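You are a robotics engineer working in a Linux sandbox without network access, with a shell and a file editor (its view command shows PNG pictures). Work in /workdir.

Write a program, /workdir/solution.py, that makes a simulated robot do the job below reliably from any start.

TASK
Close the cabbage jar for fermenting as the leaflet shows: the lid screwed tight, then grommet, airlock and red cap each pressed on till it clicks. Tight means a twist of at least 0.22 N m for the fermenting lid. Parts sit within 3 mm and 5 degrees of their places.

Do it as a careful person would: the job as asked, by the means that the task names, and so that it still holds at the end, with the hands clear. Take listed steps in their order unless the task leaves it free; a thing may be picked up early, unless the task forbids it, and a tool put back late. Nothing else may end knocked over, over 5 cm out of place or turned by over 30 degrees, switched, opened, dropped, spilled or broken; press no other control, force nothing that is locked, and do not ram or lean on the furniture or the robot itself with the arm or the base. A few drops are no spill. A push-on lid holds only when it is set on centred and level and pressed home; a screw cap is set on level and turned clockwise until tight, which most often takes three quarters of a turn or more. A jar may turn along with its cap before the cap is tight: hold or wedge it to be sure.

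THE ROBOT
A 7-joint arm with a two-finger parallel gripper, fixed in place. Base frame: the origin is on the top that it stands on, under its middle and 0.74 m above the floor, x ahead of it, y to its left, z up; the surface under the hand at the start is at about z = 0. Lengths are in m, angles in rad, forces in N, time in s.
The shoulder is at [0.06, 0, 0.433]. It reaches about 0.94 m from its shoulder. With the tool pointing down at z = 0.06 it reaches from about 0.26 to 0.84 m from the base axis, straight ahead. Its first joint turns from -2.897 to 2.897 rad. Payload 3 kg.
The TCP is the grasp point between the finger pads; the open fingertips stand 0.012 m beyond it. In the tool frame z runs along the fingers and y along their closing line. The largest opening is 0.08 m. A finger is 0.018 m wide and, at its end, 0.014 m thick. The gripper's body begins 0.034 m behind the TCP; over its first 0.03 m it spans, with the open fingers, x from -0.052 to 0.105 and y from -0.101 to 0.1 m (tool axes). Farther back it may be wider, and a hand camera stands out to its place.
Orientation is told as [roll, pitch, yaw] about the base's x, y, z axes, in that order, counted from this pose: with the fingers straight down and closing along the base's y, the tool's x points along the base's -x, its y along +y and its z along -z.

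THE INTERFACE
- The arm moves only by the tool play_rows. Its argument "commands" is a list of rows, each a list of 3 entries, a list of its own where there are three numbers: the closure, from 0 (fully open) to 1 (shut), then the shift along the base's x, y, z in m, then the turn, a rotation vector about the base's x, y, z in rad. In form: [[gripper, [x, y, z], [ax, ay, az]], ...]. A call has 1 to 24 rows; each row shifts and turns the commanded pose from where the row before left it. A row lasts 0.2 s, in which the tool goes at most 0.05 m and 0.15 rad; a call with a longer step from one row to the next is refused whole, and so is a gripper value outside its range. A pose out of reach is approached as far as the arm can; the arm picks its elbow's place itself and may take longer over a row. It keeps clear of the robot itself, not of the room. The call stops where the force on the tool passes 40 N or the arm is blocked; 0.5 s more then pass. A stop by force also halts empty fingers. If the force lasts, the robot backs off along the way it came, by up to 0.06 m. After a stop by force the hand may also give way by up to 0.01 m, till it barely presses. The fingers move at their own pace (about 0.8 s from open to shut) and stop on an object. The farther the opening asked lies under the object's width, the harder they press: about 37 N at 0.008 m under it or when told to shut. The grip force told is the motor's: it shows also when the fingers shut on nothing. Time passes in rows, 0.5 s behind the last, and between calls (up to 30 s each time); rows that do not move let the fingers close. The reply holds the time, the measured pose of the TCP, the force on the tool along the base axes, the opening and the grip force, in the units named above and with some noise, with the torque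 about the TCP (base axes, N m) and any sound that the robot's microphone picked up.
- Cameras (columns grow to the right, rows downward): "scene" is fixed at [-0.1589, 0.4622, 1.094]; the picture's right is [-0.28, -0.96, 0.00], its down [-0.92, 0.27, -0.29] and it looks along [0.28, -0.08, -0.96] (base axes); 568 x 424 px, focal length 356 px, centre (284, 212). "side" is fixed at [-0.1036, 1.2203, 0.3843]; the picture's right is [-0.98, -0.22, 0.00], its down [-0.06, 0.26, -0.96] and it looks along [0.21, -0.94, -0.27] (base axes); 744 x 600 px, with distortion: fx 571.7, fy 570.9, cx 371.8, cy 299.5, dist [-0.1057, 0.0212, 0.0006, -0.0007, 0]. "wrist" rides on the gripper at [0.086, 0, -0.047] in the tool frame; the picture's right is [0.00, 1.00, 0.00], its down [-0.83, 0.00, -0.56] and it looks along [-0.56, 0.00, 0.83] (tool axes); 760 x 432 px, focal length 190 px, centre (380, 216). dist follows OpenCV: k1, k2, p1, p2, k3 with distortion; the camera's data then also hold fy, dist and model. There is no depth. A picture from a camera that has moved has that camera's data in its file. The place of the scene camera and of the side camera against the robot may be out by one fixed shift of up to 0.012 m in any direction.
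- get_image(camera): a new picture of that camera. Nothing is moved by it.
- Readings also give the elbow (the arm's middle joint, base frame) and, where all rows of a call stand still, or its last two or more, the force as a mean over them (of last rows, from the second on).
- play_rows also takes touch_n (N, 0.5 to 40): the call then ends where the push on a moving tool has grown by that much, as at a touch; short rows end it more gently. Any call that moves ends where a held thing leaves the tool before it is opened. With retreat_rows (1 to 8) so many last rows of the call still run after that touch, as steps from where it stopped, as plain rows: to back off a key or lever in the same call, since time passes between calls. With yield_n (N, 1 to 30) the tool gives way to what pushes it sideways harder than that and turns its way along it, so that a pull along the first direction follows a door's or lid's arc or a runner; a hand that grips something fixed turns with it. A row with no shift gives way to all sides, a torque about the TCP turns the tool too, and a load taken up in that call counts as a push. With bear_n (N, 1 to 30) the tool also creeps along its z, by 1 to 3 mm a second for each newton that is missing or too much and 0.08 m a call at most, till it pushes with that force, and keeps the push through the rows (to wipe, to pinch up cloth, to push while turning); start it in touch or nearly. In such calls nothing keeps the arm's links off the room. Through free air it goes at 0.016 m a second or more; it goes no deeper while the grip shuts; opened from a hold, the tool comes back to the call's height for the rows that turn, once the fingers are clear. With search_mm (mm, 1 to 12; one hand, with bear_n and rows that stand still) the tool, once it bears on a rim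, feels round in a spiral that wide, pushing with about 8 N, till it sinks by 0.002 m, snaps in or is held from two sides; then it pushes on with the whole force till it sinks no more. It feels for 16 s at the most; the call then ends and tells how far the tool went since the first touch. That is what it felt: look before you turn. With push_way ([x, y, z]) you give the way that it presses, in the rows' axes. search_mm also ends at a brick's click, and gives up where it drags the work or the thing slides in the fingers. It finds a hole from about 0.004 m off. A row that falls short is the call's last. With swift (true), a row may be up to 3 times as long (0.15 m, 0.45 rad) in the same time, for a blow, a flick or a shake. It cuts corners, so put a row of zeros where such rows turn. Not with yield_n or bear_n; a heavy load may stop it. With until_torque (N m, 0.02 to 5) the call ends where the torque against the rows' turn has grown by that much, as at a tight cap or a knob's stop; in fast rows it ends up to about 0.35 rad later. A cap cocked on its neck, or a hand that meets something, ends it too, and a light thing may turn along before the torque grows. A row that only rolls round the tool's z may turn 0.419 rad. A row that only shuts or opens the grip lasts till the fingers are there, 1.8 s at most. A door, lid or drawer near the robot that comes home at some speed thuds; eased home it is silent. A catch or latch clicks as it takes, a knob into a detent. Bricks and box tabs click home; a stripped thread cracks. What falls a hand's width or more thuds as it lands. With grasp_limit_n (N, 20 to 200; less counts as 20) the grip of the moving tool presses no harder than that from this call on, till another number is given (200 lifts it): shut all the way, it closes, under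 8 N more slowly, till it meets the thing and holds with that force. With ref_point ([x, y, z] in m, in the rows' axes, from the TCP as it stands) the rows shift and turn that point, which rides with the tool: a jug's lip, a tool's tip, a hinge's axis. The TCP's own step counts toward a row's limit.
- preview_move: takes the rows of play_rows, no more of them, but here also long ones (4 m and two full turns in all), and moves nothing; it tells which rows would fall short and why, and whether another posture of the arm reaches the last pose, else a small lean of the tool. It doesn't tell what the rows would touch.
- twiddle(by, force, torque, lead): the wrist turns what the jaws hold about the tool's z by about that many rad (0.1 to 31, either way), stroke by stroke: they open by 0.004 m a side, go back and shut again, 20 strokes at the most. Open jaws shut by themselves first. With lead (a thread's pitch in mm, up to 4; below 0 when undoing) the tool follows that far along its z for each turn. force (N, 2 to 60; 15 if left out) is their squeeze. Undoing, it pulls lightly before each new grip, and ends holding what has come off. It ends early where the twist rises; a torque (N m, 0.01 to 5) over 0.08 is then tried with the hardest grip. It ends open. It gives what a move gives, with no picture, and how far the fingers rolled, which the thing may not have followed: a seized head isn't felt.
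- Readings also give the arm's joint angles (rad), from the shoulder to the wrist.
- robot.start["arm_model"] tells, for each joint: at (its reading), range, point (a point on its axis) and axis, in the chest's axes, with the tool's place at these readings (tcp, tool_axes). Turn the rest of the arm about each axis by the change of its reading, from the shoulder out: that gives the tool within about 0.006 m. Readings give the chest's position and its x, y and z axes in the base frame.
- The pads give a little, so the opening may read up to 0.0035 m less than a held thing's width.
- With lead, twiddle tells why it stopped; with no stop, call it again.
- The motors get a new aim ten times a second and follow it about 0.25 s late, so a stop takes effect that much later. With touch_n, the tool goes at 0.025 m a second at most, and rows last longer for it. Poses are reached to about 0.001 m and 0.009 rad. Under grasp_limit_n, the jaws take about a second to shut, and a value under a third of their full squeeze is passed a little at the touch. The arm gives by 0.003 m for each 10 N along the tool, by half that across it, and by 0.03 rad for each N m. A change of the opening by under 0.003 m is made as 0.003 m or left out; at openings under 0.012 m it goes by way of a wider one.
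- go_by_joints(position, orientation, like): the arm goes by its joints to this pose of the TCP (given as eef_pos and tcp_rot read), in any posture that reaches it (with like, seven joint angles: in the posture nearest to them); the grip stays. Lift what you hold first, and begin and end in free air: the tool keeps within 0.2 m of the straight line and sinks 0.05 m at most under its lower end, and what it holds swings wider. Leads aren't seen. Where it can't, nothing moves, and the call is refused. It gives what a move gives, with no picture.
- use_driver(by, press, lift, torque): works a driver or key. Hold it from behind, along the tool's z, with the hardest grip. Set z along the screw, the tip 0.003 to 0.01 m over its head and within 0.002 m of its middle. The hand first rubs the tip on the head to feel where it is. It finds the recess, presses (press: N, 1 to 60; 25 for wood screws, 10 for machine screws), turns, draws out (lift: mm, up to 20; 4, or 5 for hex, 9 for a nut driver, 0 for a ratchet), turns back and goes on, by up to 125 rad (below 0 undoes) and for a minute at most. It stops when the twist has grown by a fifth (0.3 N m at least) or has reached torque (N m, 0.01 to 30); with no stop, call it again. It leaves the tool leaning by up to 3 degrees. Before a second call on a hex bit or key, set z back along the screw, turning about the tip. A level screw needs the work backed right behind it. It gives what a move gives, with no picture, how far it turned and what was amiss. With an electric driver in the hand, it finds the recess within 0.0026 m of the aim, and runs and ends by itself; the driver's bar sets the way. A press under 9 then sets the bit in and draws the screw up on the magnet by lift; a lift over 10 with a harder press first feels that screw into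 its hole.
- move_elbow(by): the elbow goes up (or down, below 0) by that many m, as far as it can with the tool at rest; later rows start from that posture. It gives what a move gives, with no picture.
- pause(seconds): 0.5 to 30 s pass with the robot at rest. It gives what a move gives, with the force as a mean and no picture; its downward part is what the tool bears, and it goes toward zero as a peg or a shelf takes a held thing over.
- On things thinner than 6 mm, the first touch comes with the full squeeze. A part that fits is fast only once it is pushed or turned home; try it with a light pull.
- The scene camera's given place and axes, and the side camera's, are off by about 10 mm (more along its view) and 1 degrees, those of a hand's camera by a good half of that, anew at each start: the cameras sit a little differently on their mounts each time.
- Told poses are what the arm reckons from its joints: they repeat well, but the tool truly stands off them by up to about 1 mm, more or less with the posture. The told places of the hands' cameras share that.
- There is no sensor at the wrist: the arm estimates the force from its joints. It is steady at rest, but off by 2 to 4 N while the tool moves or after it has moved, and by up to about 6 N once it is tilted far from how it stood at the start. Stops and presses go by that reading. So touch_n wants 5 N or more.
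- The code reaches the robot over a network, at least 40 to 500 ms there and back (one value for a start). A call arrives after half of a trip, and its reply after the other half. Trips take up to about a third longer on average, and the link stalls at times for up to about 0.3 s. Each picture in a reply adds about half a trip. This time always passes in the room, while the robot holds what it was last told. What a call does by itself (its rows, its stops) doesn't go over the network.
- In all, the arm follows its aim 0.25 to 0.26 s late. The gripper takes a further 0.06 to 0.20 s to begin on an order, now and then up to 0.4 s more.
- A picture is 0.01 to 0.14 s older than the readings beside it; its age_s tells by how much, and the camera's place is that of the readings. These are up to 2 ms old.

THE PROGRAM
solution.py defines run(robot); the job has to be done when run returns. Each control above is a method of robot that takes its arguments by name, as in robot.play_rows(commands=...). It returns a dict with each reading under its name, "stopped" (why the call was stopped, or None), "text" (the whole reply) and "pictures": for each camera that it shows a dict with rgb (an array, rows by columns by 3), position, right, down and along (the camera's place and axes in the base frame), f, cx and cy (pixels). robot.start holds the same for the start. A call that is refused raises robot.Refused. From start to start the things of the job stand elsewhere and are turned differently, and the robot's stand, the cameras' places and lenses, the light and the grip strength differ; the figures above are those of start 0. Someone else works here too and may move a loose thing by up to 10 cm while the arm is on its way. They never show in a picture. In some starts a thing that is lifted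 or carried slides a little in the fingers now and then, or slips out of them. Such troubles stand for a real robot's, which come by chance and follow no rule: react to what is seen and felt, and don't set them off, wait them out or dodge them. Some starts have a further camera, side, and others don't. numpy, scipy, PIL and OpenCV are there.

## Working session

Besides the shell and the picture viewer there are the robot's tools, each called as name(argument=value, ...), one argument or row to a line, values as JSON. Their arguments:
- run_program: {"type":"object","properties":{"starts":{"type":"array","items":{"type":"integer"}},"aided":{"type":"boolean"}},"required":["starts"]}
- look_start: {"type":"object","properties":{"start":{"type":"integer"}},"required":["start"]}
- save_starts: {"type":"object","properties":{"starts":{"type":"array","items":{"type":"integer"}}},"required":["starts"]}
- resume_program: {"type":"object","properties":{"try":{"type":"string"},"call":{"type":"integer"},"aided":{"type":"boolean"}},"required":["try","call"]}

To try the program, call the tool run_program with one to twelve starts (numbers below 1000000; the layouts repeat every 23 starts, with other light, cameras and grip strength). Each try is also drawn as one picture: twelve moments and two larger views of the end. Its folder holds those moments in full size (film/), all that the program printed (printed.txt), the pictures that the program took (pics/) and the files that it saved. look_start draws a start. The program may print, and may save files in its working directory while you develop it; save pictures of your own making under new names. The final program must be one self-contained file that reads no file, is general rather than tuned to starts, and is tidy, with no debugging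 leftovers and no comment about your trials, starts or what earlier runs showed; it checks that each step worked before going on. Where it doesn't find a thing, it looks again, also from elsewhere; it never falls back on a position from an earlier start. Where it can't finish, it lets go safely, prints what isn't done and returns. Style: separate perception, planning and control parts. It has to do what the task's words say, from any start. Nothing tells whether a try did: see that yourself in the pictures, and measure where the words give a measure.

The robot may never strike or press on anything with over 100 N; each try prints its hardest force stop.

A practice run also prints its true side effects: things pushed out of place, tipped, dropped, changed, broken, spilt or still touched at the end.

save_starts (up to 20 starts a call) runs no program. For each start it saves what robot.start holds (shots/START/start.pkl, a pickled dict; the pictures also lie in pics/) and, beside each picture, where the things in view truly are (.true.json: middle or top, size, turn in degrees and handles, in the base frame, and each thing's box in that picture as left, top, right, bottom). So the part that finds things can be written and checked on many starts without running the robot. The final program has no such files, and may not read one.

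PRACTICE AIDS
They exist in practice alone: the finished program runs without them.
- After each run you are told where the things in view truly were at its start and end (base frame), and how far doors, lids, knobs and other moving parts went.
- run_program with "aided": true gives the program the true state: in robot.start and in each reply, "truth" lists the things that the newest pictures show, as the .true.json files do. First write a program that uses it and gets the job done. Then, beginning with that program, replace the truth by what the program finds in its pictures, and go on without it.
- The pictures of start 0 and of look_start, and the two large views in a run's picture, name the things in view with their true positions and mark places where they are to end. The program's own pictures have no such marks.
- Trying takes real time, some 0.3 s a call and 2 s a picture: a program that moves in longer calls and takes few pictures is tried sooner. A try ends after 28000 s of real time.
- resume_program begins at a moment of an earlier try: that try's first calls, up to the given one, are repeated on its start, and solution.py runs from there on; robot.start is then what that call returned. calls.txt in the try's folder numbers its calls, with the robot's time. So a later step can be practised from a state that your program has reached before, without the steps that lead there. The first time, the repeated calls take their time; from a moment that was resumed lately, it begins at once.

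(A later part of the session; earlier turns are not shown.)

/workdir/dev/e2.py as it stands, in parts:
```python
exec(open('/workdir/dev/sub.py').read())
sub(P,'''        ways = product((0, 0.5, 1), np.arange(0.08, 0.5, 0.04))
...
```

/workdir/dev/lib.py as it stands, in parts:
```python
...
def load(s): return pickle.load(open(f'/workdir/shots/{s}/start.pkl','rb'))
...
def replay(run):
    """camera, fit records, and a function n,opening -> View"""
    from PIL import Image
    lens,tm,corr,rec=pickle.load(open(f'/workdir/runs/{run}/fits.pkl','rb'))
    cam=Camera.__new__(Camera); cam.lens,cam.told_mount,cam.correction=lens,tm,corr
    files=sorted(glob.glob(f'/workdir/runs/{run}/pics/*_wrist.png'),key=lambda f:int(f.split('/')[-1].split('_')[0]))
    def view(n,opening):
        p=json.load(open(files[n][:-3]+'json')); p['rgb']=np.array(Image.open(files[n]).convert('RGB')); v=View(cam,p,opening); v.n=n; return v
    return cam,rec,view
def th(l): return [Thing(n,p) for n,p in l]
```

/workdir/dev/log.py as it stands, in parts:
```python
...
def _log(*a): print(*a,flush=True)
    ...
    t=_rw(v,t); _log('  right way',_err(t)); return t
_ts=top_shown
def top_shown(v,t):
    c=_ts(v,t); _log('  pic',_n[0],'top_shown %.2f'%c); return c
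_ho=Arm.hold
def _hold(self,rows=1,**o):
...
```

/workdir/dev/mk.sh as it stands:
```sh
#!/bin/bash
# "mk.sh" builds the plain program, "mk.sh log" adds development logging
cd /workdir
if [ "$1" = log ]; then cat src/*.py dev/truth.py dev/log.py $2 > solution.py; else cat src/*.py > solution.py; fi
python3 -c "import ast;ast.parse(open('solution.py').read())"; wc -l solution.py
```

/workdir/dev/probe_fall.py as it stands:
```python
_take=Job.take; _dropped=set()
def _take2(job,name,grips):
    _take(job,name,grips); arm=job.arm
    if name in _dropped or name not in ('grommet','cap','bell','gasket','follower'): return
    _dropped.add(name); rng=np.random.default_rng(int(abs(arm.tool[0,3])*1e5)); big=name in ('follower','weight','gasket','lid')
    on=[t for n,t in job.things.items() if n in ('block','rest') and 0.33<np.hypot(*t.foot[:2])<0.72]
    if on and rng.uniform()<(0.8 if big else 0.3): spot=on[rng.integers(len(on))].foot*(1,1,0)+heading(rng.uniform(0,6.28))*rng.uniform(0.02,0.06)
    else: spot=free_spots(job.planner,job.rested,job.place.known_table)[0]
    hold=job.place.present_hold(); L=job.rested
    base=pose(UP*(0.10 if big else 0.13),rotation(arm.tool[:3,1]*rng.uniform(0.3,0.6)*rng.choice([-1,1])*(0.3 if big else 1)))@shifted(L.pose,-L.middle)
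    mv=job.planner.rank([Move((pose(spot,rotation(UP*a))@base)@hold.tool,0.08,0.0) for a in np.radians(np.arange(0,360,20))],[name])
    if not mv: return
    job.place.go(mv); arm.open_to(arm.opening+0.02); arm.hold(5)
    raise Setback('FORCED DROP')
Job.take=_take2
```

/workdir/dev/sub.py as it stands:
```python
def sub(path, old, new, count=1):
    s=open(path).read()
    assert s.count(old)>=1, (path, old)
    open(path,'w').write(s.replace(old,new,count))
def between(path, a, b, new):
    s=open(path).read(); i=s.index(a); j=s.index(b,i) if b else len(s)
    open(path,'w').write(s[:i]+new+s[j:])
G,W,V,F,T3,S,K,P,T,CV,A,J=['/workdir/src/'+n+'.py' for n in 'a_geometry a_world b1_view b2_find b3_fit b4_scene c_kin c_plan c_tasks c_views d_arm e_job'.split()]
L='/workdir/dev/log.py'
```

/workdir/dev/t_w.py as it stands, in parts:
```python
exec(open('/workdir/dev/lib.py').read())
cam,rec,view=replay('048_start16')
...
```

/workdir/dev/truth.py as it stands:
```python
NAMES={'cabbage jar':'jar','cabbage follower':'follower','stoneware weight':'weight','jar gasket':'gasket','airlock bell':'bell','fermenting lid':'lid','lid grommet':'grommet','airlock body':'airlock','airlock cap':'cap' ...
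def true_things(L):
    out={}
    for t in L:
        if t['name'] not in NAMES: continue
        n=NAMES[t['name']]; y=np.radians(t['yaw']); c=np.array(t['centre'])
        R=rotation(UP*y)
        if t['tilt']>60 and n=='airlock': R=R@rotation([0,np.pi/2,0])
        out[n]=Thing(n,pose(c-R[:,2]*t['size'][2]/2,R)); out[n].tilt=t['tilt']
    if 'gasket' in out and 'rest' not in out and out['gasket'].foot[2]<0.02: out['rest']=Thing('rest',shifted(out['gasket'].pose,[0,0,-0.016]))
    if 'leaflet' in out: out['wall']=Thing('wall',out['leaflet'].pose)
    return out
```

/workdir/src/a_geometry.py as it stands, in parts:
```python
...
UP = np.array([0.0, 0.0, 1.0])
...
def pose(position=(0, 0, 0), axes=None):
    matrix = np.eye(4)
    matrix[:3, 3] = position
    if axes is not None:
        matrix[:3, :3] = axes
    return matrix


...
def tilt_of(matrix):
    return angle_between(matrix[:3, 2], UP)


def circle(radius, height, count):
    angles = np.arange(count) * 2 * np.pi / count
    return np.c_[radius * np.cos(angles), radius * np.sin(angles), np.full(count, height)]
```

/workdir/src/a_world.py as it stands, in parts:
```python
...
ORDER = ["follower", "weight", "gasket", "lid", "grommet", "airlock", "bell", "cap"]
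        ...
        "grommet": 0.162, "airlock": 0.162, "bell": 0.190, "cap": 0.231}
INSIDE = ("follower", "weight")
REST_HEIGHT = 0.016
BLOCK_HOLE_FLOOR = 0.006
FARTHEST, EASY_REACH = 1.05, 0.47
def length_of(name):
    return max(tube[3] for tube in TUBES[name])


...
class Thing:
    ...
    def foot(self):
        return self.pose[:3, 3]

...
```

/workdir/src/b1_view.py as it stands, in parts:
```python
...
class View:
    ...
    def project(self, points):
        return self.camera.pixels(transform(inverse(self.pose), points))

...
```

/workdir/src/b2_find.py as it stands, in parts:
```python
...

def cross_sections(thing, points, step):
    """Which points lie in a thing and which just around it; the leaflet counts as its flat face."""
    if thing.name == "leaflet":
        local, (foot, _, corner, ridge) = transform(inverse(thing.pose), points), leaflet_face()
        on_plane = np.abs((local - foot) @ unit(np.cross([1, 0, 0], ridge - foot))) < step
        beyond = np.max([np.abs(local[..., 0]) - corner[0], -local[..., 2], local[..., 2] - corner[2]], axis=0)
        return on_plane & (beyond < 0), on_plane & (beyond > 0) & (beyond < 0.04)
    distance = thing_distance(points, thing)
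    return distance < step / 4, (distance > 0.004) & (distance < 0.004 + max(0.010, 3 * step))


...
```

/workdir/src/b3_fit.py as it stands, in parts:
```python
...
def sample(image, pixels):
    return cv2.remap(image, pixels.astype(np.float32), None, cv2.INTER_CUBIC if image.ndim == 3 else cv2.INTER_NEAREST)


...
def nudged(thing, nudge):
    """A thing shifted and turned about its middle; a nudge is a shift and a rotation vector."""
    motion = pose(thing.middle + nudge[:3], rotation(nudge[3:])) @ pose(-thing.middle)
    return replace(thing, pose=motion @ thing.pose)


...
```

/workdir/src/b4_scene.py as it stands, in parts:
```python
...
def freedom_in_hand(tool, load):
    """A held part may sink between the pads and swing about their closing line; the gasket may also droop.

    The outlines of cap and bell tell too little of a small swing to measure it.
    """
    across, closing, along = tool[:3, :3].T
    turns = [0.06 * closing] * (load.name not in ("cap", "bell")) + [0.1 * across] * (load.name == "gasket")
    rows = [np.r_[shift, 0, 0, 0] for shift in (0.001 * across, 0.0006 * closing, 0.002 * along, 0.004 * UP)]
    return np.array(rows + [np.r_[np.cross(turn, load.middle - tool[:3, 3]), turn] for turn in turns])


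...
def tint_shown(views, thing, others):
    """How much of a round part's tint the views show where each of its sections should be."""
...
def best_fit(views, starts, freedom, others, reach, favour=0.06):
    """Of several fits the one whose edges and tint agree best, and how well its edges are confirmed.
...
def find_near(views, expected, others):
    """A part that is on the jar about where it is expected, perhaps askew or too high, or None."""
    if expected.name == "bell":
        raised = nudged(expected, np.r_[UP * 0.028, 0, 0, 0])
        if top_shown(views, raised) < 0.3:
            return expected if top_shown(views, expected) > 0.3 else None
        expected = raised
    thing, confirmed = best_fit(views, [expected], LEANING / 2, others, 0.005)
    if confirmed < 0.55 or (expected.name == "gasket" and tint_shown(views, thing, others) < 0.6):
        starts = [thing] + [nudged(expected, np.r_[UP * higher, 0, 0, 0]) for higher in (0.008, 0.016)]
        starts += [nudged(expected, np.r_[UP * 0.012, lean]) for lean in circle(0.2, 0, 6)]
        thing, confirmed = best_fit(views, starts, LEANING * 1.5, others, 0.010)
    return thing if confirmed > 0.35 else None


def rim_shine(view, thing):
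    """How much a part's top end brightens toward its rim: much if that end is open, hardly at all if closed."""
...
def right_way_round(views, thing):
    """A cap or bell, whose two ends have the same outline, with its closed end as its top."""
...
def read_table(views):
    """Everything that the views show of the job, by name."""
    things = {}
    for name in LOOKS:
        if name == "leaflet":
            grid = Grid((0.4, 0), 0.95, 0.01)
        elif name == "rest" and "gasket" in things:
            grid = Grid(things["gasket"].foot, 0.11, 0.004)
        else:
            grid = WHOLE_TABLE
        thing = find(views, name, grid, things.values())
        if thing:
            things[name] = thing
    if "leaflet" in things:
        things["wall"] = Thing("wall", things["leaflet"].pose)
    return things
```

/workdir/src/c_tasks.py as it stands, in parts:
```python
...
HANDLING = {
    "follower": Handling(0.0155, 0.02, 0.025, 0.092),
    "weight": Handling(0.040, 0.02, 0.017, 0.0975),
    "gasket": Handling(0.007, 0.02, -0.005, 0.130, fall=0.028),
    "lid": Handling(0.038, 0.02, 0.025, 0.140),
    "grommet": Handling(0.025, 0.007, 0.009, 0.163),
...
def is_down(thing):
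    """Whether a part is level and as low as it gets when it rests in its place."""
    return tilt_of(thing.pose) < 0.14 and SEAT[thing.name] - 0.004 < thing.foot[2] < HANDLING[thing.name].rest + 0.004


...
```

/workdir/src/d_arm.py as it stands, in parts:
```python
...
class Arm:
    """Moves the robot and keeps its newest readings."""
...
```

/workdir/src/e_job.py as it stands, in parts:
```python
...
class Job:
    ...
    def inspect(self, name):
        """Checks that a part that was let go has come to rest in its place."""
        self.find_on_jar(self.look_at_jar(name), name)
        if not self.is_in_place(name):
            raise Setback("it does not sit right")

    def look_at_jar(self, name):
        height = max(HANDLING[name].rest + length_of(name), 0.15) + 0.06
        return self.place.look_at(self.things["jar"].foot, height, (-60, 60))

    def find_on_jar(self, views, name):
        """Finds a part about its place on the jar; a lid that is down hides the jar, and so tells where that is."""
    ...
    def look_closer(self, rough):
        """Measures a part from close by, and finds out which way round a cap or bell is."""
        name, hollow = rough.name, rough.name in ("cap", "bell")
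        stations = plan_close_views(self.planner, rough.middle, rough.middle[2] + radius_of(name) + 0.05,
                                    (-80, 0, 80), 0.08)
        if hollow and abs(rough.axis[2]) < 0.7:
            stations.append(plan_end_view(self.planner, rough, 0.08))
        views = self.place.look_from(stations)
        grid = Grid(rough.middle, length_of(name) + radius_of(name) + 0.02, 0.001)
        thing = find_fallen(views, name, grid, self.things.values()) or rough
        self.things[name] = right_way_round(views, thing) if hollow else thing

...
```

```bash
cd /workdir; cat > /tmp/e.py <<'E'
exec(open('/workdir/dev/sub.py').read())
between(F,'def top_shown(','def cross_sections(','''def shows_blue(views, point):
    """Whether the views show the bell's blue at a point, rather than the grey of the airlock's cup."""
    tints = np.vstack([sample(view.tints, view.project(point + circle(0.004, 0, 8))[None])[0] for view in views])
    return np.mean(tints[:, 2] - tints[:, 1]) > 0.85


''')
between(S,'''    if expected.name == "bell":
        raised''','''    thing, confirmed = best_fit(views, [expected]''','''    if expected.name == "bell":
        top = expected.foot + UP * length_of("bell")
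        if not shows_blue(views, top + UP * 0.022):
            return expected if shows_blue(views, top + UP * 0.002) else None
        expected = nudged(expected, np.r_[UP * 0.028, 0, 0, 0])
''')
between(L,"_ts=top_shown","_ho=Arm.hold","""_ts=shows_blue
def shows_blue(v,p):
    c=_ts(v,p); _log('  pic',_n[0],'blue at %.3f'%p[2],c); return c
""")
sub(J,'''        self.find_on_jar(self.look_at_jar(name), name)
''','''        self.find_on_jar(self.look_at_jar(name), name)
''')
sub(J,'''        if thing:
            self.things[name] = thing
            if name == "lid"''','''        if thing:
            self.things[name] = right_way_round(views, thing) if name in HOLLOW and not is_down(thing) else thing
            if name == "lid"''')
sub(J,'''        name, hollow = rough.name, rough.name in ("cap", "bell")
''','''        name = rough.name
''')
sub(J,"if hollow and abs","if name in HOLLOW and abs")
sub(J,"if hollow else thing","if name in HOLLOW else thing")
sub(W,'''INSIDE = ("follower", "weight")
''','''INSIDE = ("follower", "weight")
HOLLOW = ("bell", "cap")
''')
sub(S,'''(load.name not in ("cap", "bell"))''','''(load.name not in HOLLOW)''')
E
python3 /tmp/e.py; cat > /tmp/b8.py <<'E'
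exec(open('/workdir/dev/lib.py').read())
# false positives of find_near: look for the next part in pictures taken before it is on
import os,re
for run in sorted(os.listdir('runs')):
    if run<'046' or run[:3] in ('052','055') or not os.path.exists(f'runs/{run}/fits.pkl'): continue
    cam,rec,view=replay(run); o=[]; seen=set()
    for r in rec:
        n=r['things'][0][0]
        if len(r['views'])==2 and not r['jointly'] and n in ORDER[:-1] and n not in seen and abs(r['things'][0][1][2,3]-HANDLING[n].rest)<1e-6:
            seen.add(n); V=[view(*v) for v in r['views']]; others=th(r['others'])+[Thing(n,r['out'][0])]
            nxt=ORDER[ORDER.index(n)+1]
            for nx in [nxt]+(['cap'] if nxt=='bell' else []):
                e=Thing(nx,pose([*r['out'][0][:2,3],HANDLING[nx].rest]))
                t=find_near(V,e,others)
                if t: o.append('FALSE %s z%.3f tilt %.0f tint %.2f'%(nx,t.foot[2],np.degrees(tilt_of(t.pose)),tint_shown(V,t,others)))
            t=Thing(n,r['out'][0]); o.append('%s %.2f/%.2f'%(n[:3],r['conf'][0],tint_shown(V,t,others[:-1])))
    print(run,' | '.join(o),flush=True)
E
python3 /tmp/b8.py
```

```text
046_start11 fol 0.70/0.99 | FALSE gasket z0.126 tilt 1 tint 0.00 | wei 0.69/0.67 | gas 0.78/0.77 | lid 0.60/0.76 | gro 0.48/0.60 | FALSE cap z0.231 tilt 16 tint 0.50 | air 0.72/0.87
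046_start12 fol 0.49/0.96 | FALSE gasket z0.127 tilt 2 tint 0.00 | wei 0.48/0.67 | gas 0.65/0.63 | lid 0.47/0.83 | gro 0.61/0.65 | air 0.69/0.83
046_start13 fol 0.68/0.95 | FALSE gasket z0.126 tilt 1 tint 0.00 | wei 0.73/0.66 | gas 0.82/0.75 | lid 0.66/0.89 | gro 0.78/0.66 | FALSE cap z0.228 tilt 18 tint 0.50 | air 0.86/0.82
048_start14 fol 0.65/0.96 | FALSE gasket z0.126 tilt 1 tint 0.00 | wei 0.68/0.59 | gas 0.73/0.78 | lid 0.55/0.86 | gro 0.78/0.69 | FALSE cap z0.227 tilt 16 tint 0.50 | air 0.76/0.81
048_start15 fol 0.46/0.94 | FALSE gasket z0.126 tilt 2 tint 0.00 | wei 0.58/0.61 | gas 0.57/0.78 | lid 0.49/0.92 | gro 0.70/0.83
048_start16 fol 0.61/0.98
048_start17 fol 0.60/0.99 | FALSE gasket z0.126 tilt 3 tint 0.00 | wei 0.62/0.54 | gas 0.78/0.73 | lid 0.59/0.80 | gro 0.68/0.60 | FALSE cap z0.230 tilt 16 tint 0.50 | air 0.74/0.92
048_start18 fol 0.58/0.99 | FALSE gasket z0.125 tilt 3 tint 0.00 | wei 0.65/0.55 | gas 0.74/0.81 | lid 0.53/0.97
048_start19 fol 0.59/0.96 | FALSE gasket z0.127 tilt 4 tint 0.00 | wei 0.65/0.73 | gas 0.77/0.76 | lid 0.59/0.89
048_start20 fol 0.64/0.99 | FALSE gasket z0.126 tilt 0 tint 0.50 | wei 0.71/0.64 | gas 0.81/0.79 | lid 0.63/0.86 | gro 0.67/0.69 | FALSE cap z0.230 tilt 2 tint 0.50 | air 0.79/0.81
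048_start22 fol 0.63/0.99 | FALSE gasket z0.126 tilt 0 tint 0.50 | wei 0.71/0.57 | gas 0.83/0.72 | lid 0.59/0.78 | gro 0.78/0.63 | air 0.78/0.84
051_start1 
051_start12 
051_start14 
051_start3 
051_start4 
051_start7 
054_start1 fol 0.54/0.97 | FALSE gasket z0.127 tilt 4 tint 0.00 | wei 0.62/0.64 | gas 0.69/0.79 | lid 0.53/0.93
054_start13 fol 0.64/0.96 | FALSE gasket z0.126 tilt 1 tint 0.00 | wei 0.72/0.70 | gas 0.78/0.70 | lid 0.65/0.88 | gro 0.81/0.69 | FALSE cap z0.228 tilt 17 tint 0.50 | air 0.88/0.79
054_start18 fol 0.60/0.99 | FALSE gasket z0.126 tilt 1 tint 0.00 | wei 0.65/0.54 | gas 0.72/0.76 | lid 0.56/0.98
054_start3 fol 0.62/0.99 | FALSE gasket z0.126 tilt 1 tint 0.00 | wei 0.71/0.47 | gas 0.82/0.67 | lid 0.61/0.72 | gro 0.74/0.51 | air 0.81/0.91
```

```bash
cd /workdir; sed -i "s/tint %.2f'%(nx,t.foot\[2\],np.degrees(tilt_of(t.pose)),tint_shown(V,t,others))/tint %.2f'%(nx,t.foot[2],np.degrees(tilt_of(t.pose)),tint_shown(V,t,[]))/; s/tint_shown(V,t,others\[:-1\])/tint_shown(V,t,[])/; s/n in ORDER\[:-1\]/n in ORDER/; s/nxt=ORDER\[ORDER.index(n)+1\]/nxt=(ORDER+['bell'])[ORDER.index(n)+1]/" /tmp/b8.py; python3 /tmp/b8.py | grep -v "^051"
```

```text
046_start11 fol 0.70/0.99 | FALSE gasket z0.126 tilt 1 tint 0.00 | wei 0.69/0.56 | gas 0.78/0.46 | lid 0.60/0.76 | gro 0.48/0.60 | FALSE cap z0.231 tilt 16 tint 0.00 | air 0.72/0.86 | FALSE cap z0.232 tilt 1 tint 0.88 | cap 0.86/0.88
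046_start12 fol 0.49/0.96 | FALSE gasket z0.127 tilt 2 tint 0.00 | wei 0.48/0.60 | gas 0.65/0.31 | lid 0.47/0.83 | gro 0.61/0.65 | air 0.69/0.83 | FALSE cap z0.232 tilt 1 tint 0.81 | cap 0.77/0.81
046_start13 fol 0.68/0.95 | FALSE gasket z0.126 tilt 1 tint 0.00 | wei 0.73/0.59 | gas 0.82/0.38 | lid 0.66/0.89 | gro 0.78/0.66 | FALSE cap z0.228 tilt 18 tint 0.00 | air 0.86/0.82 | FALSE cap z0.233 tilt 1 tint 0.90 | cap 0.86/0.90
048_start14 fol 0.65/0.96 | FALSE gasket z0.126 tilt 1 tint 0.00 | wei 0.68/0.53 | gas 0.73/0.35 | lid 0.55/0.86 | gro 0.78/0.69 | FALSE cap z0.227 tilt 16 tint 0.00 | air 0.76/0.81 | FALSE cap z0.232 tilt 1 tint 0.87 | cap 0.84/0.87
048_start15 fol 0.46/0.94 | FALSE gasket z0.126 tilt 2 tint 0.00 | wei 0.58/0.56 | gas 0.57/0.37 | lid 0.49/0.92 | gro 0.70/0.83
048_start16 fol 0.61/0.98
048_start17 fol 0.60/0.99 | FALSE gasket z0.126 tilt 3 tint 0.00 | wei 0.62/0.49 | gas 0.78/0.37 | lid 0.59/0.80 | gro 0.68/0.60 | FALSE cap z0.230 tilt 16 tint 0.00 | air 0.74/0.92 | FALSE cap z0.232 tilt 2 tint 0.84 | cap 0.78/0.84
048_start18 fol 0.58/0.99 | FALSE gasket z0.125 tilt 3 tint 0.00 | wei 0.65/0.51 | gas 0.74/0.39 | lid 0.53/0.97
048_start19 fol 0.59/0.96 | FALSE gasket z0.127 tilt 4 tint 0.00 | wei 0.65/0.66 | gas 0.77/0.35 | lid 0.59/0.89
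048_start20 fol 0.64/0.99 | FALSE gasket z0.126 tilt 0 tint 0.00 | wei 0.71/0.58 | gas 0.81/0.40 | lid 0.63/0.86 | gro 0.67/0.69 | FALSE cap z0.230 tilt 2 tint 0.00 | air 0.79/0.81 | FALSE cap z0.233 tilt 1 tint 0.90 | cap 0.81/0.90
048_start22 fol 0.63/0.99 | FALSE gasket z0.126 tilt 0 tint 0.00 | wei 0.71/0.52 | gas 0.83/0.34 | lid 0.59/0.78 | gro 0.78/0.63 | air 0.78/0.84 | FALSE cap z0.231 tilt 1 tint 0.83 | cap 0.85/0.83
054_start1 fol 0.54/0.97 | FALSE gasket z0.127 tilt 4 tint 0.00 | wei 0.62/0.59 | gas 0.69/0.38 | lid 0.53/0.93
054_start13 fol 0.64/0.96 | FALSE gasket z0.126 tilt 1 tint 0.00 | wei 0.72/0.63 | gas 0.78/0.35 | lid 0.65/0.88 | gro 0.81/0.69 | FALSE cap z0.228 tilt 17 tint 0.00 | air 0.88/0.79
054_start18 fol 0.60/0.99 | FALSE gasket z0.126 tilt 1 tint 0.00 | wei 0.65/0.50 | gas 0.72/0.40 | lid 0.56/0.98
054_start3 fol 0.62/0.99 | FALSE gasket z0.126 tilt 1 tint 0.00 | wei 0.71/0.43 | gas 0.82/0.34 | lid 0.61/0.72 | gro 0.74/0.51 | air 0.81/0.91
```

```bash
cd /workdir; cat > /tmp/e.py <<'E'
exec(open('/workdir/dev/sub.py').read())
sub(S,"    return thing if confirmed > 0.35 else None\n\n\ndef rim_shine","    return thing if confirmed > 0.35 and tint_shown(views, thing, []) > 0.15 else None\n\n\ndef rim_shine")
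sub('/workdir/dev/probe_fall.py',"('grommet','cap','bell','gasket','follower')","('grommet','cap','bell','airlock')")
E
python3 /tmp/e.py; dev/mk.sh log dev/probe_fall.py; cat dev/sum.py
```

```text
2037 solution.py
import sys,glob,re
for d in sorted(glob.glob(f'/workdir/runs/{sys.argv[1]}_start*'),key=lambda x:int(x.split('start')[1])):
    t=open(d+'/printed.txt').read().splitlines()
    print(d.split('/')[-1], '|', ' | '.join(l.strip()[:70] for l in t if re.match(r'(\w+: |Stopped|The jar|Traceback|\w*Error|pics|reseat)',l) or 'REFUSED' in l or '40 N' in l or 'thud' in l or 'crack' in l or 'pop' in l))
```

run_program(
  starts=[1,3,13,18,15,16],
  aided=true,
)

```text
start 1: the program ran to its end; ended at 2443 s after 1511 calls; force stops 0; side effects: none; picture: runs/056_start1/film.png
truly, at the start (base frame, m): cabbage jar middle [0.384, 0.254, 0.075], turned 30.0 degrees; cabbage follower middle [0.68, 0.282, 0.023], turned -153.0 degrees; stoneware weight middle [0.711, 0.521, 0.014], turned -83.0 degrees; jar gasket middle [0.768, 0.095, 0.018], turned -128.0 degrees; airlock bell middle [0.329, -0.219, 0.018], turned -61.0 degrees; fermenting lid middle [0.497, -0.05, 0.019], turned -173.0 degrees; lid grommet middle [0.3, -0.158, 0.009], turned 38.0 degrees; airlock body middle [0.575, 0.158, 0.018], turned -15.0 degrees; airlock cap middle [0.427, -0.173, 0.006], turned -139.0 degrees; sauerkraut leaflet middle [0.516, -0.338, 0.133], turned -137.0 degrees; airlock block middle [0.318, 0.021, 0.012], turned -135.0 degrees
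truly, at the end (base frame, m): cabbage jar middle [0.382, 0.254, 0.075], turned 22.0 degrees; cabbage follower middle [0.382, 0.254, 0.115], turned 59.0 degrees; stoneware weight middle [0.383, 0.253, 0.111], turned -41.0 degrees; jar gasket middle [0.381, 0.253, 0.132], turned 106.0 degrees; airlock bell middle [0.382, 0.253, 0.208], turned -68.0 degrees; fermenting lid middle [0.382, 0.254, 0.153], turned -61.0 degrees; lid grommet middle [0.382, 0.254, 0.171], turned -73.0 degrees; airlock body middle [0.382, 0.254, 0.201], turned -40.0 degrees; airlock cap middle [0.159, 0.066, 0.006], turned 107.0 degrees; airlock block middle [0.318, 0.021, 0.012], turned -135.0 degrees; sauerkraut leaflet middle [0.516, -0.338, 0.133], turned -137.0 degrees
8  0.22 -0.29  2.93  0.    0.3   0.01] [0.11 0.42 0.19 2.94 0.21 0.55 0.05]
   REFUSED [ 0.29  0.03 -0.71  2.93  0.25  0.26  0.18] [0.11 0.42 0.19 2.94 0.21 0.55 0.05]
   REFUSED [ 0.29  0.03 -0.71  2.93  0.25  0.26  0.18] [0.11 0.42 0.19 2.94 0.21 0.55 0.05]
   REFUSED [ 0.35  0.26 -0.35  2.95  0.32  0.34  0.24] [0.11 0.42 0.19 2.94 0.21 0.55 0.05]
   REFUSED [ 0.16  0.24 -0.31  2.94  0.37  0.43  0.22] [0.11 0.42 0.19 2.94 0.21 0.55 0.05]
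cap: the arm finds no way there
Stopped: the cap did not get to its place. Not done: cap.
withdraw t 2435.3 [ 0.2666 -0.0512  0.1123]
pics 213 calls 1280
                                                                                                                                                                                                                                                                                                                                                                                                                                                                                                                                                                                                                                                                                                                                                                                                                                                                                                                                                                                                                                                                                                                                                                                                                                                                                                                                                                                                                                                                                                                                                                                                                                                                                                                                                                                                                                                                                                                                                                            .

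start 3: the program ran to its end; ended at 1764 s after 1145 calls; force stops 0; side effects: kraut cap on the floor; picture: runs/056_start3/film.png
truly, at the start (base frame, m): cabbage jar middle [0.681, 0.118, 0.075], turned -72.0 degrees; cabbage follower middle [0.537, 0.405, 0.023], turned 116.0 degrees; stoneware weight middle [0.715, 0.531, 0.014], turned 38.0 degrees; jar gasket middle [0.774, 0.381, 0.018], turned -140.0 degrees; airlock bell middle [0.459, 0.191, 0.018], turned -114.0 degrees; fermenting lid middle [0.49, 0.021, 0.019], turned -134.0 degrees; lid grommet middle [0.446, 0.319, 0.009], turned -89.0 degrees; airlock body middle [0.195, 0.122, 0.018], turned -79.0 degrees; airlock cap middle [0.358, -0.115, 0.006], turned 122.0 degrees; airlock block middle [0.318, 0.092, 0.012], turned -135.0 degrees; sauerkraut leaflet middle [0.503, -0.266, 0.133], turned -138.0 degrees
truly, at the end (base frame, m): cabbage jar middle [0.681, 0.118, 0.075], turned -75.0 degrees; cabbage follower middle [0.68, 0.118, 0.115], turned 123.0 degrees; stoneware weight middle [0.681, 0.118, 0.111], turned -115.0 degrees; jar gasket middle [0.682, 0.118, 0.132], turned -2.0 degrees; airlock bell middle [0.68, 0.119, 0.208], turned -165.0 degrees; fermenting lid middle [0.681, 0.118, 0.153], turned -87.0 degrees; lid grommet middle [0.681, 0.118, 0.171], turned -7.0 degrees; airlock body middle [0.681, 0.118, 0.201], turned 52.0 degrees; airlock cap middle [-1.686, -0.368, -0.719], turned -150.0 degrees
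ap t 1648.2 [0.073  0.414  0.4198]
find_again cap t 1651.5 [0.0726 0.4137 0.4702]
  pic 175 fallen cap None
cap: the arm gets to no place to look from
recover cap t 1684.2 [ 0.0731 -0.4136  0.4199]
find_again cap t 1687.4 [ 0.0734 -0.4132  0.4696]
  pic 183 fallen cap None
cap: the arm gets to no place to look from
recover cap t 1720.5 [0.0731 0.4136 0.4201]
find_again cap t 1723.6 [0.0727 0.4135 0.4696]
  pic 191 fallen cap None
cap: the arm gets to no place to look from
Stopped: the cap did not get to its place. Not done: cap.
withdraw t 1759.3 [ 0.0734 -0.4137  0.4198]
pics 196 calls 949
                                                                                                                                                                                                                                                                                                                                                                                                                                                                                                                                                                                                                                                                                                                                                                                                                                                                                                                                                                                                                                                                                                                                                                                                                                                                                                                                                                                                                                                                                                                                                                                                                                                                                                                                                                                                                                                                          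                                                                                                  .

start 13: the program ran to its end; ended at 1735 s after 1037 calls; force stops 0; side effects: kraut cap on the floor; picture: runs/056_start13/film.png
truly, at the start (base frame, m): cabbage jar middle [0.509, -0.013, 0.075], turned 128.0 degrees; cabbage follower middle [0.369, 0.239, 0.023], turned -166.0 degrees; stoneware weight middle [0.585, 0.309, 0.014], turned -52.0 degrees; jar gasket middle [0.736, 0.075, 0.018], turned -111.0 degrees; airlock bell middle [0.378, -0.046, 0.018], turned -130.0 degrees; fermenting lid middle [0.375, -0.219, 0.019], turned -135.0 degrees; lid grommet middle [0.217, -0.312, 0.009], turned -16.0 degrees; airlock body middle [0.241, -0.048, 0.018], turned 49.0 degrees; airlock cap middle [0.23, -0.228, 0.006], turned -44.0 degrees
truly, at the end (base frame, m): cabbage jar middle [0.509, -0.013, 0.075], turned 125.0 degrees; cabbage follower middle [0.509, -0.013, 0.115], turned 12.0 degrees; stoneware weight middle [0.511, -0.013, 0.111], turned 40.0 degrees; jar gasket middle [0.51, -0.012, 0.132], turned 179.0 degrees; airlock bell middle [0.512, -0.012, 0.208], turned -57.0 degrees; fermenting lid middle [0.509, -0.013, 0.153], turned 152.0 degrees; lid grommet middle [0.509, -0.013, 0.171], turned 22.0 degrees; airlock body middle [0.509, -0.013, 0.201], turned 164.0 degrees; airlock cap middle [0.468, 0.6, -0.734], turned -4.0 degrees; airlock block middle [0.247, -0.12, 0.012], turned -135.0 degrees
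ay there
recover cap t 1694.1 [ 0.5029 -0.0157  0.4127]
set_down t 1697.2 [ 0.5033 -0.0158  0.4623]
cap: the arm finds no way there
Stopped: the cap did not get to its place. Not done: cap.
withdraw t 1697.2 [ 0.5033 -0.0158  0.4623]
set_down t 1700.2 [ 0.5031 -0.0158  0.513 ]
   stop t 1720.9 [0.5041, -0.0156, 0.258] [4.0, 1.9, 4.0] stopped in row 15: the force on the tool changed by as much as was ask
let_go t 1720.9 [ 0.5041 -0.0156  0.258 ]
   HEARD thud t 1722.2 [0.503, -0.0155, 0.2579] [4.2, 2.4, 0.7]
   HEARD thud t 1725.9 [0.5028, -0.0162, 0.3279] [3.9, 2.1, -0.1]
pics 139 calls 897
                                                                                                                                                                                                                                                                                                                                                                                                                                                                                                                                                                                                                                                                                                                                                                                                                                                                                                                                                                                                                                                                                                                                                                                                                                                                                                                                                                                                                                                                                                                                                                                                                                                                                                                                                                                                                                                                          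                                                                                                  .

start 18: the program ran to its end; ended at 598 s after 282 calls; force stops 0; side effects: none; picture: runs/056_start18/film.png
truly, at the start (base frame, m): cabbage jar middle [0.353, -0.09, 0.075], turned 144.0 degrees; cabbage follower middle [0.565, 0.129, 0.023], turned -103.0 degrees; stoneware weight middle [0.473, 0.311, 0.014], turned -81.0 degrees; jar gasket middle [0.691, -0.084, 0.018], turned -166.0 degrees; airlock bell middle [0.028, -0.218, 0.018], turned -110.0 degrees; fermenting lid middle [0.281, -0.303, 0.019], turned 110.0 degrees; lid grommet middle [0.459, -0.227, 0.009], turned 1.0 degrees; airlock body middle [0.326, 0.128, 0.018], turned 148.0 degrees; airlock cap middle [0.067, -0.322, 0.006], turned -3.0 degrees; sauerkraut leaflet middle [0.399, -0.51, 0.133], turned -130.0 degrees; airlock block middle [0.177, -0.191, 0.012], turned -135.0 degrees
truly, at the end (base frame, m): cabbage jar middle [0.352, -0.089, 0.075], turned 139.0 degrees; cabbage follower middle [0.352, -0.089, 0.115], turned -138.0 degrees; stoneware weight middle [0.353, -0.089, 0.111], turned -146.0 degrees; jar gasket middle [0.352, -0.09, 0.132], turned 77.0 degrees; airlock bell middle [0.028, -0.218, 0.018], turned -110.0 degrees; fermenting lid middle [0.352, -0.089, 0.153], turned -43.0 degrees; lid grommet middle [0.632, 0.116, 0.009], turned 168.0 degrees; airlock body middle [0.326, 0.128, 0.018], turned 148.0 degrees; airlock cap middle [0.067, -0.322, 0.006], turned -3.0 degrees
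recover grommet t 540.1 [0.6322 0.1158 0.2934]
set_down t 543.3 [0.6329 0.1157 0.3434]
grommet: the arm finds no way there
recover grommet t 543.3 [0.6329 0.1157 0.3434]
set_down t 546.4 [0.6325 0.1158 0.3931]
grommet: the arm finds no way there
Stopped: the grommet did not get to its place. Not done: grommet, airlock, bell, cap.
withdraw t 546.4 [0.6325 0.1158 0.3931]
set_down t 549.5 [0.6323 0.1158 0.4434]
   stop t 583.1 [0.6321, 0.1163, 0.023] [-1.8, -3.4, -2.2] stopped in row 23: the force on the tool changed by as much as was ask
let_go t 583.1 [0.6321 0.1163 0.023 ]
pics 45 calls 237
                                                                                                                                                                                                                                                                                                                                                                                                                                                                                                                                                                                                                                                                                                                                                                                                                                                                                                                                                                                                                                                                                                                                                                                                                                                                                                                                                                                                                                                                                                                                                                                                                                                                                                                                                                                                                                                                          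                                                                                                  .

start 15: the program ran to its end; ended at 1817 s after 1024 calls; force stops 0; side effects: none; picture: runs/056_start15/film.png
truly, at the start (base frame, m): cabbage jar middle [0.406, 0.235, 0.075], turned 57.0 degrees; cabbage follower middle [0.606, 0.312, 0.023], turned -119.0 degrees; stoneware weight middle [0.761, 0.454, 0.014], turned -136.0 degrees; jar gasket middle [0.846, 0.182, 0.018], turned -130.0 degrees; airlock bell middle [0.34, 0.064, 0.018], turned 101.0 degrees; fermenting lid middle [0.519, -0.074, 0.019], turned -135.0 degrees; lid grommet middle [0.603, 0.07, 0.009], turned -13.0 degrees; airlock body middle [0.515, 0.116, 0.018], turned 118.0 degrees; airlock cap middle [0.296, -0.122, 0.006], turned 34.0 degrees; airlock block middle [0.389, 0.021, 0.012], turned -135.0 degrees
truly, at the end (base frame, m): cabbage jar middle [0.405, 0.234, 0.075], turned 52.0 degrees; cabbage follower middle [0.405, 0.235, 0.115], turned -104.0 degrees; stoneware weight middle [0.405, 0.234, 0.111], turned 10.0 degrees; jar gasket middle [0.405, 0.235, 0.132], turned 107.0 degrees; airlock bell middle [0.406, 0.234, 0.208], turned 51.0 degrees; fermenting lid middle [0.405, 0.234, 0.153], turned -10.0 degrees; lid grommet middle [0.405, 0.234, 0.171], turned -82.0 degrees; airlock body middle [0.405, 0.234, 0.201], turned -149.0 degrees; airlock cap middle [0.405, 0.234, 0.237], turned 129.0 degrees; airlock block middle [0.389, 0.021, 0.012], turned -135.0 degrees
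 t 1767.5 [0.405  0.2344 0.2764]
  pic 135 fit cap 1 conf 0.67 moved [-0.9 -1.5 -1. ] err [ 0.4 -0.6 -1. ] tilt 2/0 w 0.0799
press_home cap t 1782.3 [0.4062 0.2347 0.3047]
   stop t 1791.8 [0.4068, 0.2351, 0.2566] [0.1, -0.3, -0.5] stopped in row 8: the force on the tool changed by as much as was aske
   HEARD snap t 1803.5 [0.4071, 0.2347, 0.2553] [-1.4, 0.6, 8.5]
   press 0.0(-0,-0,-0) 0.1(-0,-0,1) 0.2(+0,+0,4) 0.2(+0,-0,4) 0.3(-0,-1,6) 0.4(-0,-1,9) 0.4(-0,-0,9) 1.3(-1,+1,9) 1.3(+0,+0,4) 0.4(+0,+0,-1) catches 3
The jar is closed.
withdraw t 1808.7 [0.407  0.2347 0.2861]
pics 135 calls 889
                                                                                                                                                                                                                                                                                                                                                                                                                                                                                                                                                                                                                                                                                                                                                                                                                                                                                                                                                                                                                                                                                                                                                                                                                                                                                                                                                                                                                                                                                                                                                                                                                                                                                                                                                                                                                                                                          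                                                                                                  .

start 16: the program ran to its end; ended at 1326 s after 825 calls; force stops 0; side effects: porch mug was pushed out of place; picture: runs/056_start16/film.png
truly, at the start (base frame, m): cabbage jar middle [0.343, -0.195, 0.075], turned -14.0 degrees; cabbage follower middle [0.261, 0.049, 0.023], turned -170.0 degrees; stoneware weight middle [0.204, 0.201, 0.014], turned 27.0 degrees; jar gasket middle [0.545, 0.02, 0.018], turned -124.0 degrees; airlock bell middle [0.24, -0.548, 0.018], turned 114.0 degrees; fermenting lid middle [0.32, -0.435, 0.019], turned 101.0 degrees; lid grommet middle [0.208, -0.247, 0.009], turned 110.0 degrees; airlock body middle [0.187, -0.56, 0.018], turned 2.0 degrees; airlock cap middle [0.489, -0.538, 0.006], turned -121.0 degrees; airlock block middle [0.184, -0.425, 0.012], turned -93.0 degrees
truly, at the end (base frame, m): cabbage jar middle [0.341, -0.195, 0.075], turned -26.0 degrees; cabbage follower middle [0.34, -0.195, 0.115], turned 144.0 degrees; stoneware weight middle [0.339, -0.195, 0.111], turned -84.0 degrees; jar gasket middle [0.34, -0.194, 0.132], turned 26.0 degrees; airlock bell middle [0.24, -0.548, 0.018], turned 114.0 degrees; fermenting lid middle [0.341, -0.195, 0.153], turned -60.0 degrees; lid grommet middle [0.341, -0.195, 0.171], turned 172.0 degrees; airlock body middle [0.573, 0.137, 0.018], turned -121.0 degrees; airlock cap middle [0.489, -0.538, 0.006], turned -121.0 degrees; gasket rest middle [0.544, 0.021, 0.008], turned -124.0 degrees; enamel mug middle [0.619, 0.259, 0.04], turned 0.0 degrees
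136, 0.018]), 'err [-0.4 -0.7 -0.2] tilt 90/90')
  pic 141 fallen airlock (array([0.573, 0.137, 0.018]), 'err [ 0.  -0.3 -0.2] tilt 90/90')
take airlock t 1304.0 [0.5728 0.1364 0.0853]
  pic 142 fit airlock 2 conf 0.87 moved [ 0.6 -0.8  0. ] err [ 0.6 -1.1 -0.2] tilt 90/90 w 0.0557
   stop t 1317.7 [0.5509, 0.1508, 0.0453] [1.7, -1.8, 0.0] stopped in row 14: the force on the tool changed by as much as was ask
airlock: the hand met something on its way down
Stopped: the airlock did not get to its place. Not done: airlock, bell, cap.
withdraw t 1317.7 [0.5509 0.1508 0.0453]
pics 142 calls 683
                                                                                                                                                                                                                                                                                                                                                                                                                                                                                                                                                                                                                                                                                                                                                                                                                                                                                                                                                                                                                                                                                                                                                                                                                                                                                                                                                                                                                                                                                                                                                                                                                                                                                                                                                                                                                                                                          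                                                                                                  .
```

```bash
cd /workdir; cat > dev/show_log.sh <<'E'
#!/bin/bash
# show_log.sh RUN FROM_PATTERN [lines]
grep -v "^ *\.\?$" /workdir/runs/$1/printed.txt | sed 's/stopped in row.*//; s/array//' | cut -c1-150 | awk -v p="$2" '$0~p{f=1} f' | head -${3:-80}
E
chmod +x dev/show_log.sh; python3 dev/sum.py 056 | cut -c1-1500; dev/show_log.sh 056_start18 "FORCED" 22;  dev/show_log.sh 056_start13 "cap: FORCED" 40
```

```text
056_start1 | HEARD thud t 545.8 [0.5274, -0.0624, 0.1422] [-1.7, -0.2, 0.1] | grommet: FORCED DROP | airlock: FORCED DROP | bell: FORCED DROP | HEARD thud t 1504.8 [0.5219, 0.0795, 0.1378] [-1.0, -0.3, 1.0] | cap: FORCED DROP | cap: it caught on an edge | cap: it caught on an edge | cap: it caught on an edge | HEARD thud t 2173.0 [0.3763, 0.2496, 0.2511] [-0.2, 0.0, 1.1] | cap: it does not sit right | REFUSED [ 0.18  0.1  -0.04  2.66  0.09  0.38 -0.12] [0.15 0.46 0.15 2. | REFUSED [ 0.42  0.12 -0.39  2.85  0.26  0.26  0.15] [0.12 0.42 0.19 2. | REFUSED [-0.01  0.21 -0.22  2.88  0.03  0.46  0.36] [-0.71  0.67  0.64 | REFUSED [-0.2   0.32  0.    2.65 -0.07  0.78  0.62] [-0.68  0.61  0.61 | REFUSED [-0.22 -0.03 -0.11  2.51 -0.18  1.13  0.9 ] [-0.68  0.61  0.61 | REFUSED [-0.51  0.22  0.01  2.8  -0.32  0.83  0.84] [-0.68  0.61  0.61 | cap: the arm finds no way there | REFUSED [ 0.3   0.25  0.06  2.92 -0.28  0.42 -0.29] [0.1  0.43 0.2  2. | REFUSED [ 0.47  0.22 -0.29  2.93  0.01  0.3   0.  ] [0.1  0.43 0.2  2. | REFUSED [ 0.3   0.03 -0.72  2.93  0.28  0.26  0.17] [0.1  0.43 0.2  2. | REFUSED [ 0.3   0.03 -0.72  2.93  0.28  0.26  0.17] [0.1  0.43 0.2  2. | REFUSED [ 0.34  0.26 -0.34  2.94  0.3   0.34  0.25] [0.1  0.43 0.2  2. | REFUSED [ 0.16  0.24 -0.32  2.94  0.39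  0.43  0.21] [0.1  0.43 0.2  2. | cap: the arm finds no way there | REFUSED [ 0.28  0.25  0.08  2.92 -0.29  0.42 -0.28] [0.11 0.42 0.19 2. | REFUSED [ 0.48  0.22 -0.29  2.93  0.    0.3   0.01] [0.11 0.42 0.19 2. | REFUS
056_start3 | HEARD thud t 516.9 [0.4246, 0.324, 0.1409] [-0.2, -1.5, 0.2] | grommet: FORCED DROP | grommet: no hold on it suits the jar | HEARD thud t 1174.2 [0.4375, 0.3278, 0.1385] [-1.4, -3.5, 1.0] | airlock: FORCED DROP | bell: FORCED DROP | cap: FORCED DROP | HEARD thud, thud t 1488.8 [0.3256, 0.1141, 0.1376] [-2.1, -3.0, 0.6] | cap: the arm gets to no place to look from | cap: the arm gets to no place to look from | cap: the arm gets to no place to look from | cap: the arm gets to no place to look from | cap: the arm gets to no place to look from | cap: the arm gets to no place to look from | cap: the arm gets to no place to look from | Stopped: the cap did not get to its place. Not done: cap. | pics 196 calls 949
056_start13 | HEARD thud t 450.9 [0.4663, 0.2444, 0.1399] [1.5, 0.8, 1.1] | grommet: FORCED DROP | airlock: FORCED DROP | REFUSED [ 1.02  0.   -0.56  3.   -0.47  0.13  0.41] [ 1.49 -0.4  -1.22 | HEARD thud t 1001.0 [0.4647, 0.2433, 0.1508] [2.2, 2.1, 0.6] | bell: FORCED DROP | HEARD thud t 1145.8 [0.4632, 0.2427, 0.1406] [1.9, 2.8, 0.3] | cap: FORCED DROP | cap: it has slipped out of the fingers | cap: it caught on an edge | cap: it caught on an edge | cap: the arm finds no way there | cap: the arm finds no way there | cap: the arm finds no way there | cap: the arm finds no way there | Stopped: the cap did not get to its place. Not done: cap. | HEARD thud t 1722.2 [0.503, -0.0155, 0.2579] [4.2, 2.4, 0.7] | HEARD thud t 1725.9 [0.5028, -0.0162, 0.3279] [3.9, 2.1, -0.1] | pics 139 calls 897
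056_start15 | HEARD thud t 594.3 [0.5245, -0.0797, 0.1415] [2.2, 1.3, -1.1] | grommet: FORCED DROP | HEARD thud t 911.5 [0.5273, -0.0808, 0.1336] [1.4, 0.4, 0.3] | airlock: FORCED DROP | bell: FORCED DROP | bell: it caught on an edge | bell: it caught on an edge | cap: FORCED DROP | The jar is closed. | pics 135 calls 889
056_start16 | HEARD thud t 574.8 [0.1582, -0.4365, 0.1436] [0.7, -1.3, -0.6] | grommet: FORCED DROP | grommet: it has slipped out of the fingers | grommet: the arm finds no way there | HEARD thud t 949.6 [0.5659, 0.0478, 0.1443] [-1.2, -1.8, 0.6] | airlock: FORCED DROP | airlock: it is not where it was | airlock: the hand met something on its way down | airlock: the hand met something on its way down | airlock: the hand met something on its way down | airlock: the hand met something on its way down | airlock: the hand met something on its way down | airlock: the hand met something on its way down | Stopped: the airlock did not get to its place. Not done: airlock, bell | pics 142 calls 683
056_start18 | HEARD thud t 431.0 [0.5292, 0.1013, 0.1405] [-1.2, -2.5, -1.7] | grommet: FORCED DROP | grommet: the arm finds no way there | grommet: the arm finds no way there | grommet: the arm finds no way there | grommet: the arm finds no way there | grommet: the arm finds no way there | grommet: the arm finds no way there | grommet: the arm finds no way there | Stopped: the grommet did not get to its place. Not done: grommet, airl | pics 45 calls 237
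grommet: FORCED DROP
recover grommet t 432.8 [0.5292 0.1013 0.1405]
find_again grommet t 437.0 [0.5286 0.1015 0.1899]
  pic 40 fallen grommet (([0.633, 0.116, 0.009]), 'err [ 0.6  1.1 -0.1] tilt 180/180')
  pic 43 fallen grommet (([0.632, 0.116, 0.009]), 'err [ 0.3  0.8 -0.1] tilt 180/180')
take grommet t 488.3 [0.6327 0.1158 0.0711]
  pic 44 fit grommet 1 conf 0.69 moved [-2.1  0.1  0. ] err [-1.9  0.9 -0.1] tilt 180/180 w 0.0367
   stop t 521.3 [0.6325, 0.1158, 0.0237] [-1.0, -0.9, -1.3] 
  pic 45 fit grommet 1 conf 0.33 moved [-2.  -2.8  0. ] err [-3.8 -2.9 -0.4] tilt 180/180 w 0.0112
  pic 45 fit grommet 8 conf 0.40 moved [-4.2  1.5  0.8] err [-6.   1.4  0.4] tilt 169/180 w 0.0112
set_down t 527.5 [0.632  0.1159 0.094 ]
grommet: the arm finds no way there
recover grommet t 527.5 [0.632  0.1159 0.094 ]
set_on_jar grommet t 530.8 [0.6324 0.1158 0.1437]
grommet: the arm finds no way there
recover grommet t 530.8 [0.6324 0.1158 0.1437]
set_down t 533.6 [0.6323 0.1158 0.194 ]
grommet: the arm finds no way there
recover grommet t 533.6 [0.6323 0.1158 0.194 ]
set_down t 536.8 [0.6326 0.1155 0.2437]
grommet: the arm finds no way there
recover grommet t 536.8 [0.6326 0.1155 0.2437]
cap: FORCED DROP
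recover cap t 1147.6 [0.4632 0.2428 0.1406]
find_again cap t 1151.5 [0.4633 0.2428 0.1908]
  pic 100 fallen cap (([0.363, 0.18 , 0.006]), 'err [0.4 0.7 0. ] tilt 0/180')
  pic 103 fallen cap (([0.364, 0.18 , 0.006]), 'err [0.6 0.8 0. ] tilt 0/180')
  pic 101 rim 0.45
  right way err [0.6 0.8 1. ] tilt 180/180
take cap t 1198.4 [0.3634 0.1802 0.0774]
  pic 104 fit cap 1 conf 0.86 moved [-1.3 -0.1  0. ] err [-0.7  0.8  1. ] tilt 180/180 w 0.0540
  pic 105 fit cap 1 conf 0.72 moved [-2.3 -1.5  0. ] err [-3.  -1.7  1. ] tilt 180/180 w 0.0409
set_down t 1232.6 [0.3642 0.1807 0.0884]
  pic 106 fit cap 1 conf 0.76 moved [-0.   0.2  3.1] err [0.8 0.7 0.7] tilt 96/95 w 0.0409
   stop t 1252.8 [0.5881, 0.1972, 0.0241] [6.1, 2.7, 2.4] 
let_go t 1252.8 [0.5881 0.1972 0.0241]
find_again cap t 1257.8 [0.5874 0.1974 0.0946]
  pic 109 fallen cap (([0.576, 0.195, 0.021]), 'err [1.5 0.6 0. ] tilt 90/90')
  pic 113 fallen cap (([0.577, 0.195, 0.021]), 'err [1.7 0.5 0. ] tilt 90/90')
  pic 113 rim 0.86
  right way err [ 1.7  0.5 -0. ] tilt 90/90
take cap t 1301.1 [0.5764 0.1949 0.0609]
  pic 114 fit cap 1 conf 0.88 moved [ 0.2 -0.2  0. ] err [ 1.8  0.3 -0. ] tilt 90/90 w 0.0540
  pic 115 fit cap 1 conf 0.64 moved [ 0.9 -0.7  0. ] err [ 2.7 -0.4  0. ] tilt 90/90 w 0.0407
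set_down t 1337.9 [0.5768 0.1935 0.0988]
   stop t 1343.6 [0.5672, 0.1951, 0.0979] [1.2, 3.5, -0.3] the held thing left the tool; the commanded pose is now the measured o
cap: it has slipped out of the fingers
recover cap t 1343.6 [0.5672 0.1951 0.0979]
find_again cap t 1347.7 [0.5676 0.195  0.148 ]
  pic 118 fallen cap (([0.529, 0.184, 0.006]), 'err [0.4 1.  0. ] tilt 0/180')
  pic 121 fallen cap (([0.53 , 0.184, 0.006]), 'err [0.8 1.3 0. ] tilt 0/180')
  pic 119 rim 0.37
  right way err [0.8 1.3 1. ] tilt 180/180
take cap t 1387.0 [0.529  0.184  0.0773]
  pic 122 fit cap 1 conf 0.83 moved [-1.3 -0.3  0. ] err [-0.5  1.   1. ] tilt 180/180 w 0.0540
  pic 123 fit cap 1 conf 0.84 moved [-3.2 -1.   0. ] err [-3.7  0.   1. ] tilt 180/180 w 0.0405
set_down t 1418.1 [0.5308 0.1847 0.0887]
  pic 124 fit cap 1 conf 0.73 moved [0.3 1.3 4.8] err [1.2 2.3 1.6] tilt 96/96 w 0.0405
   stop t 1436.6 [0.4005, 0.2289, 0.0245] [2.7, 4.8, 1.1] 
let_go t 1436.6 [0.4005 0.2289 0.0245]
find_again cap t 1441.5 [0.4006 0.2293 0.0953]
  pic 127 fallen cap (([0.399, 0.219, 0.021]), 'err [0.4 0.4 0. ] tilt 90/90')
```

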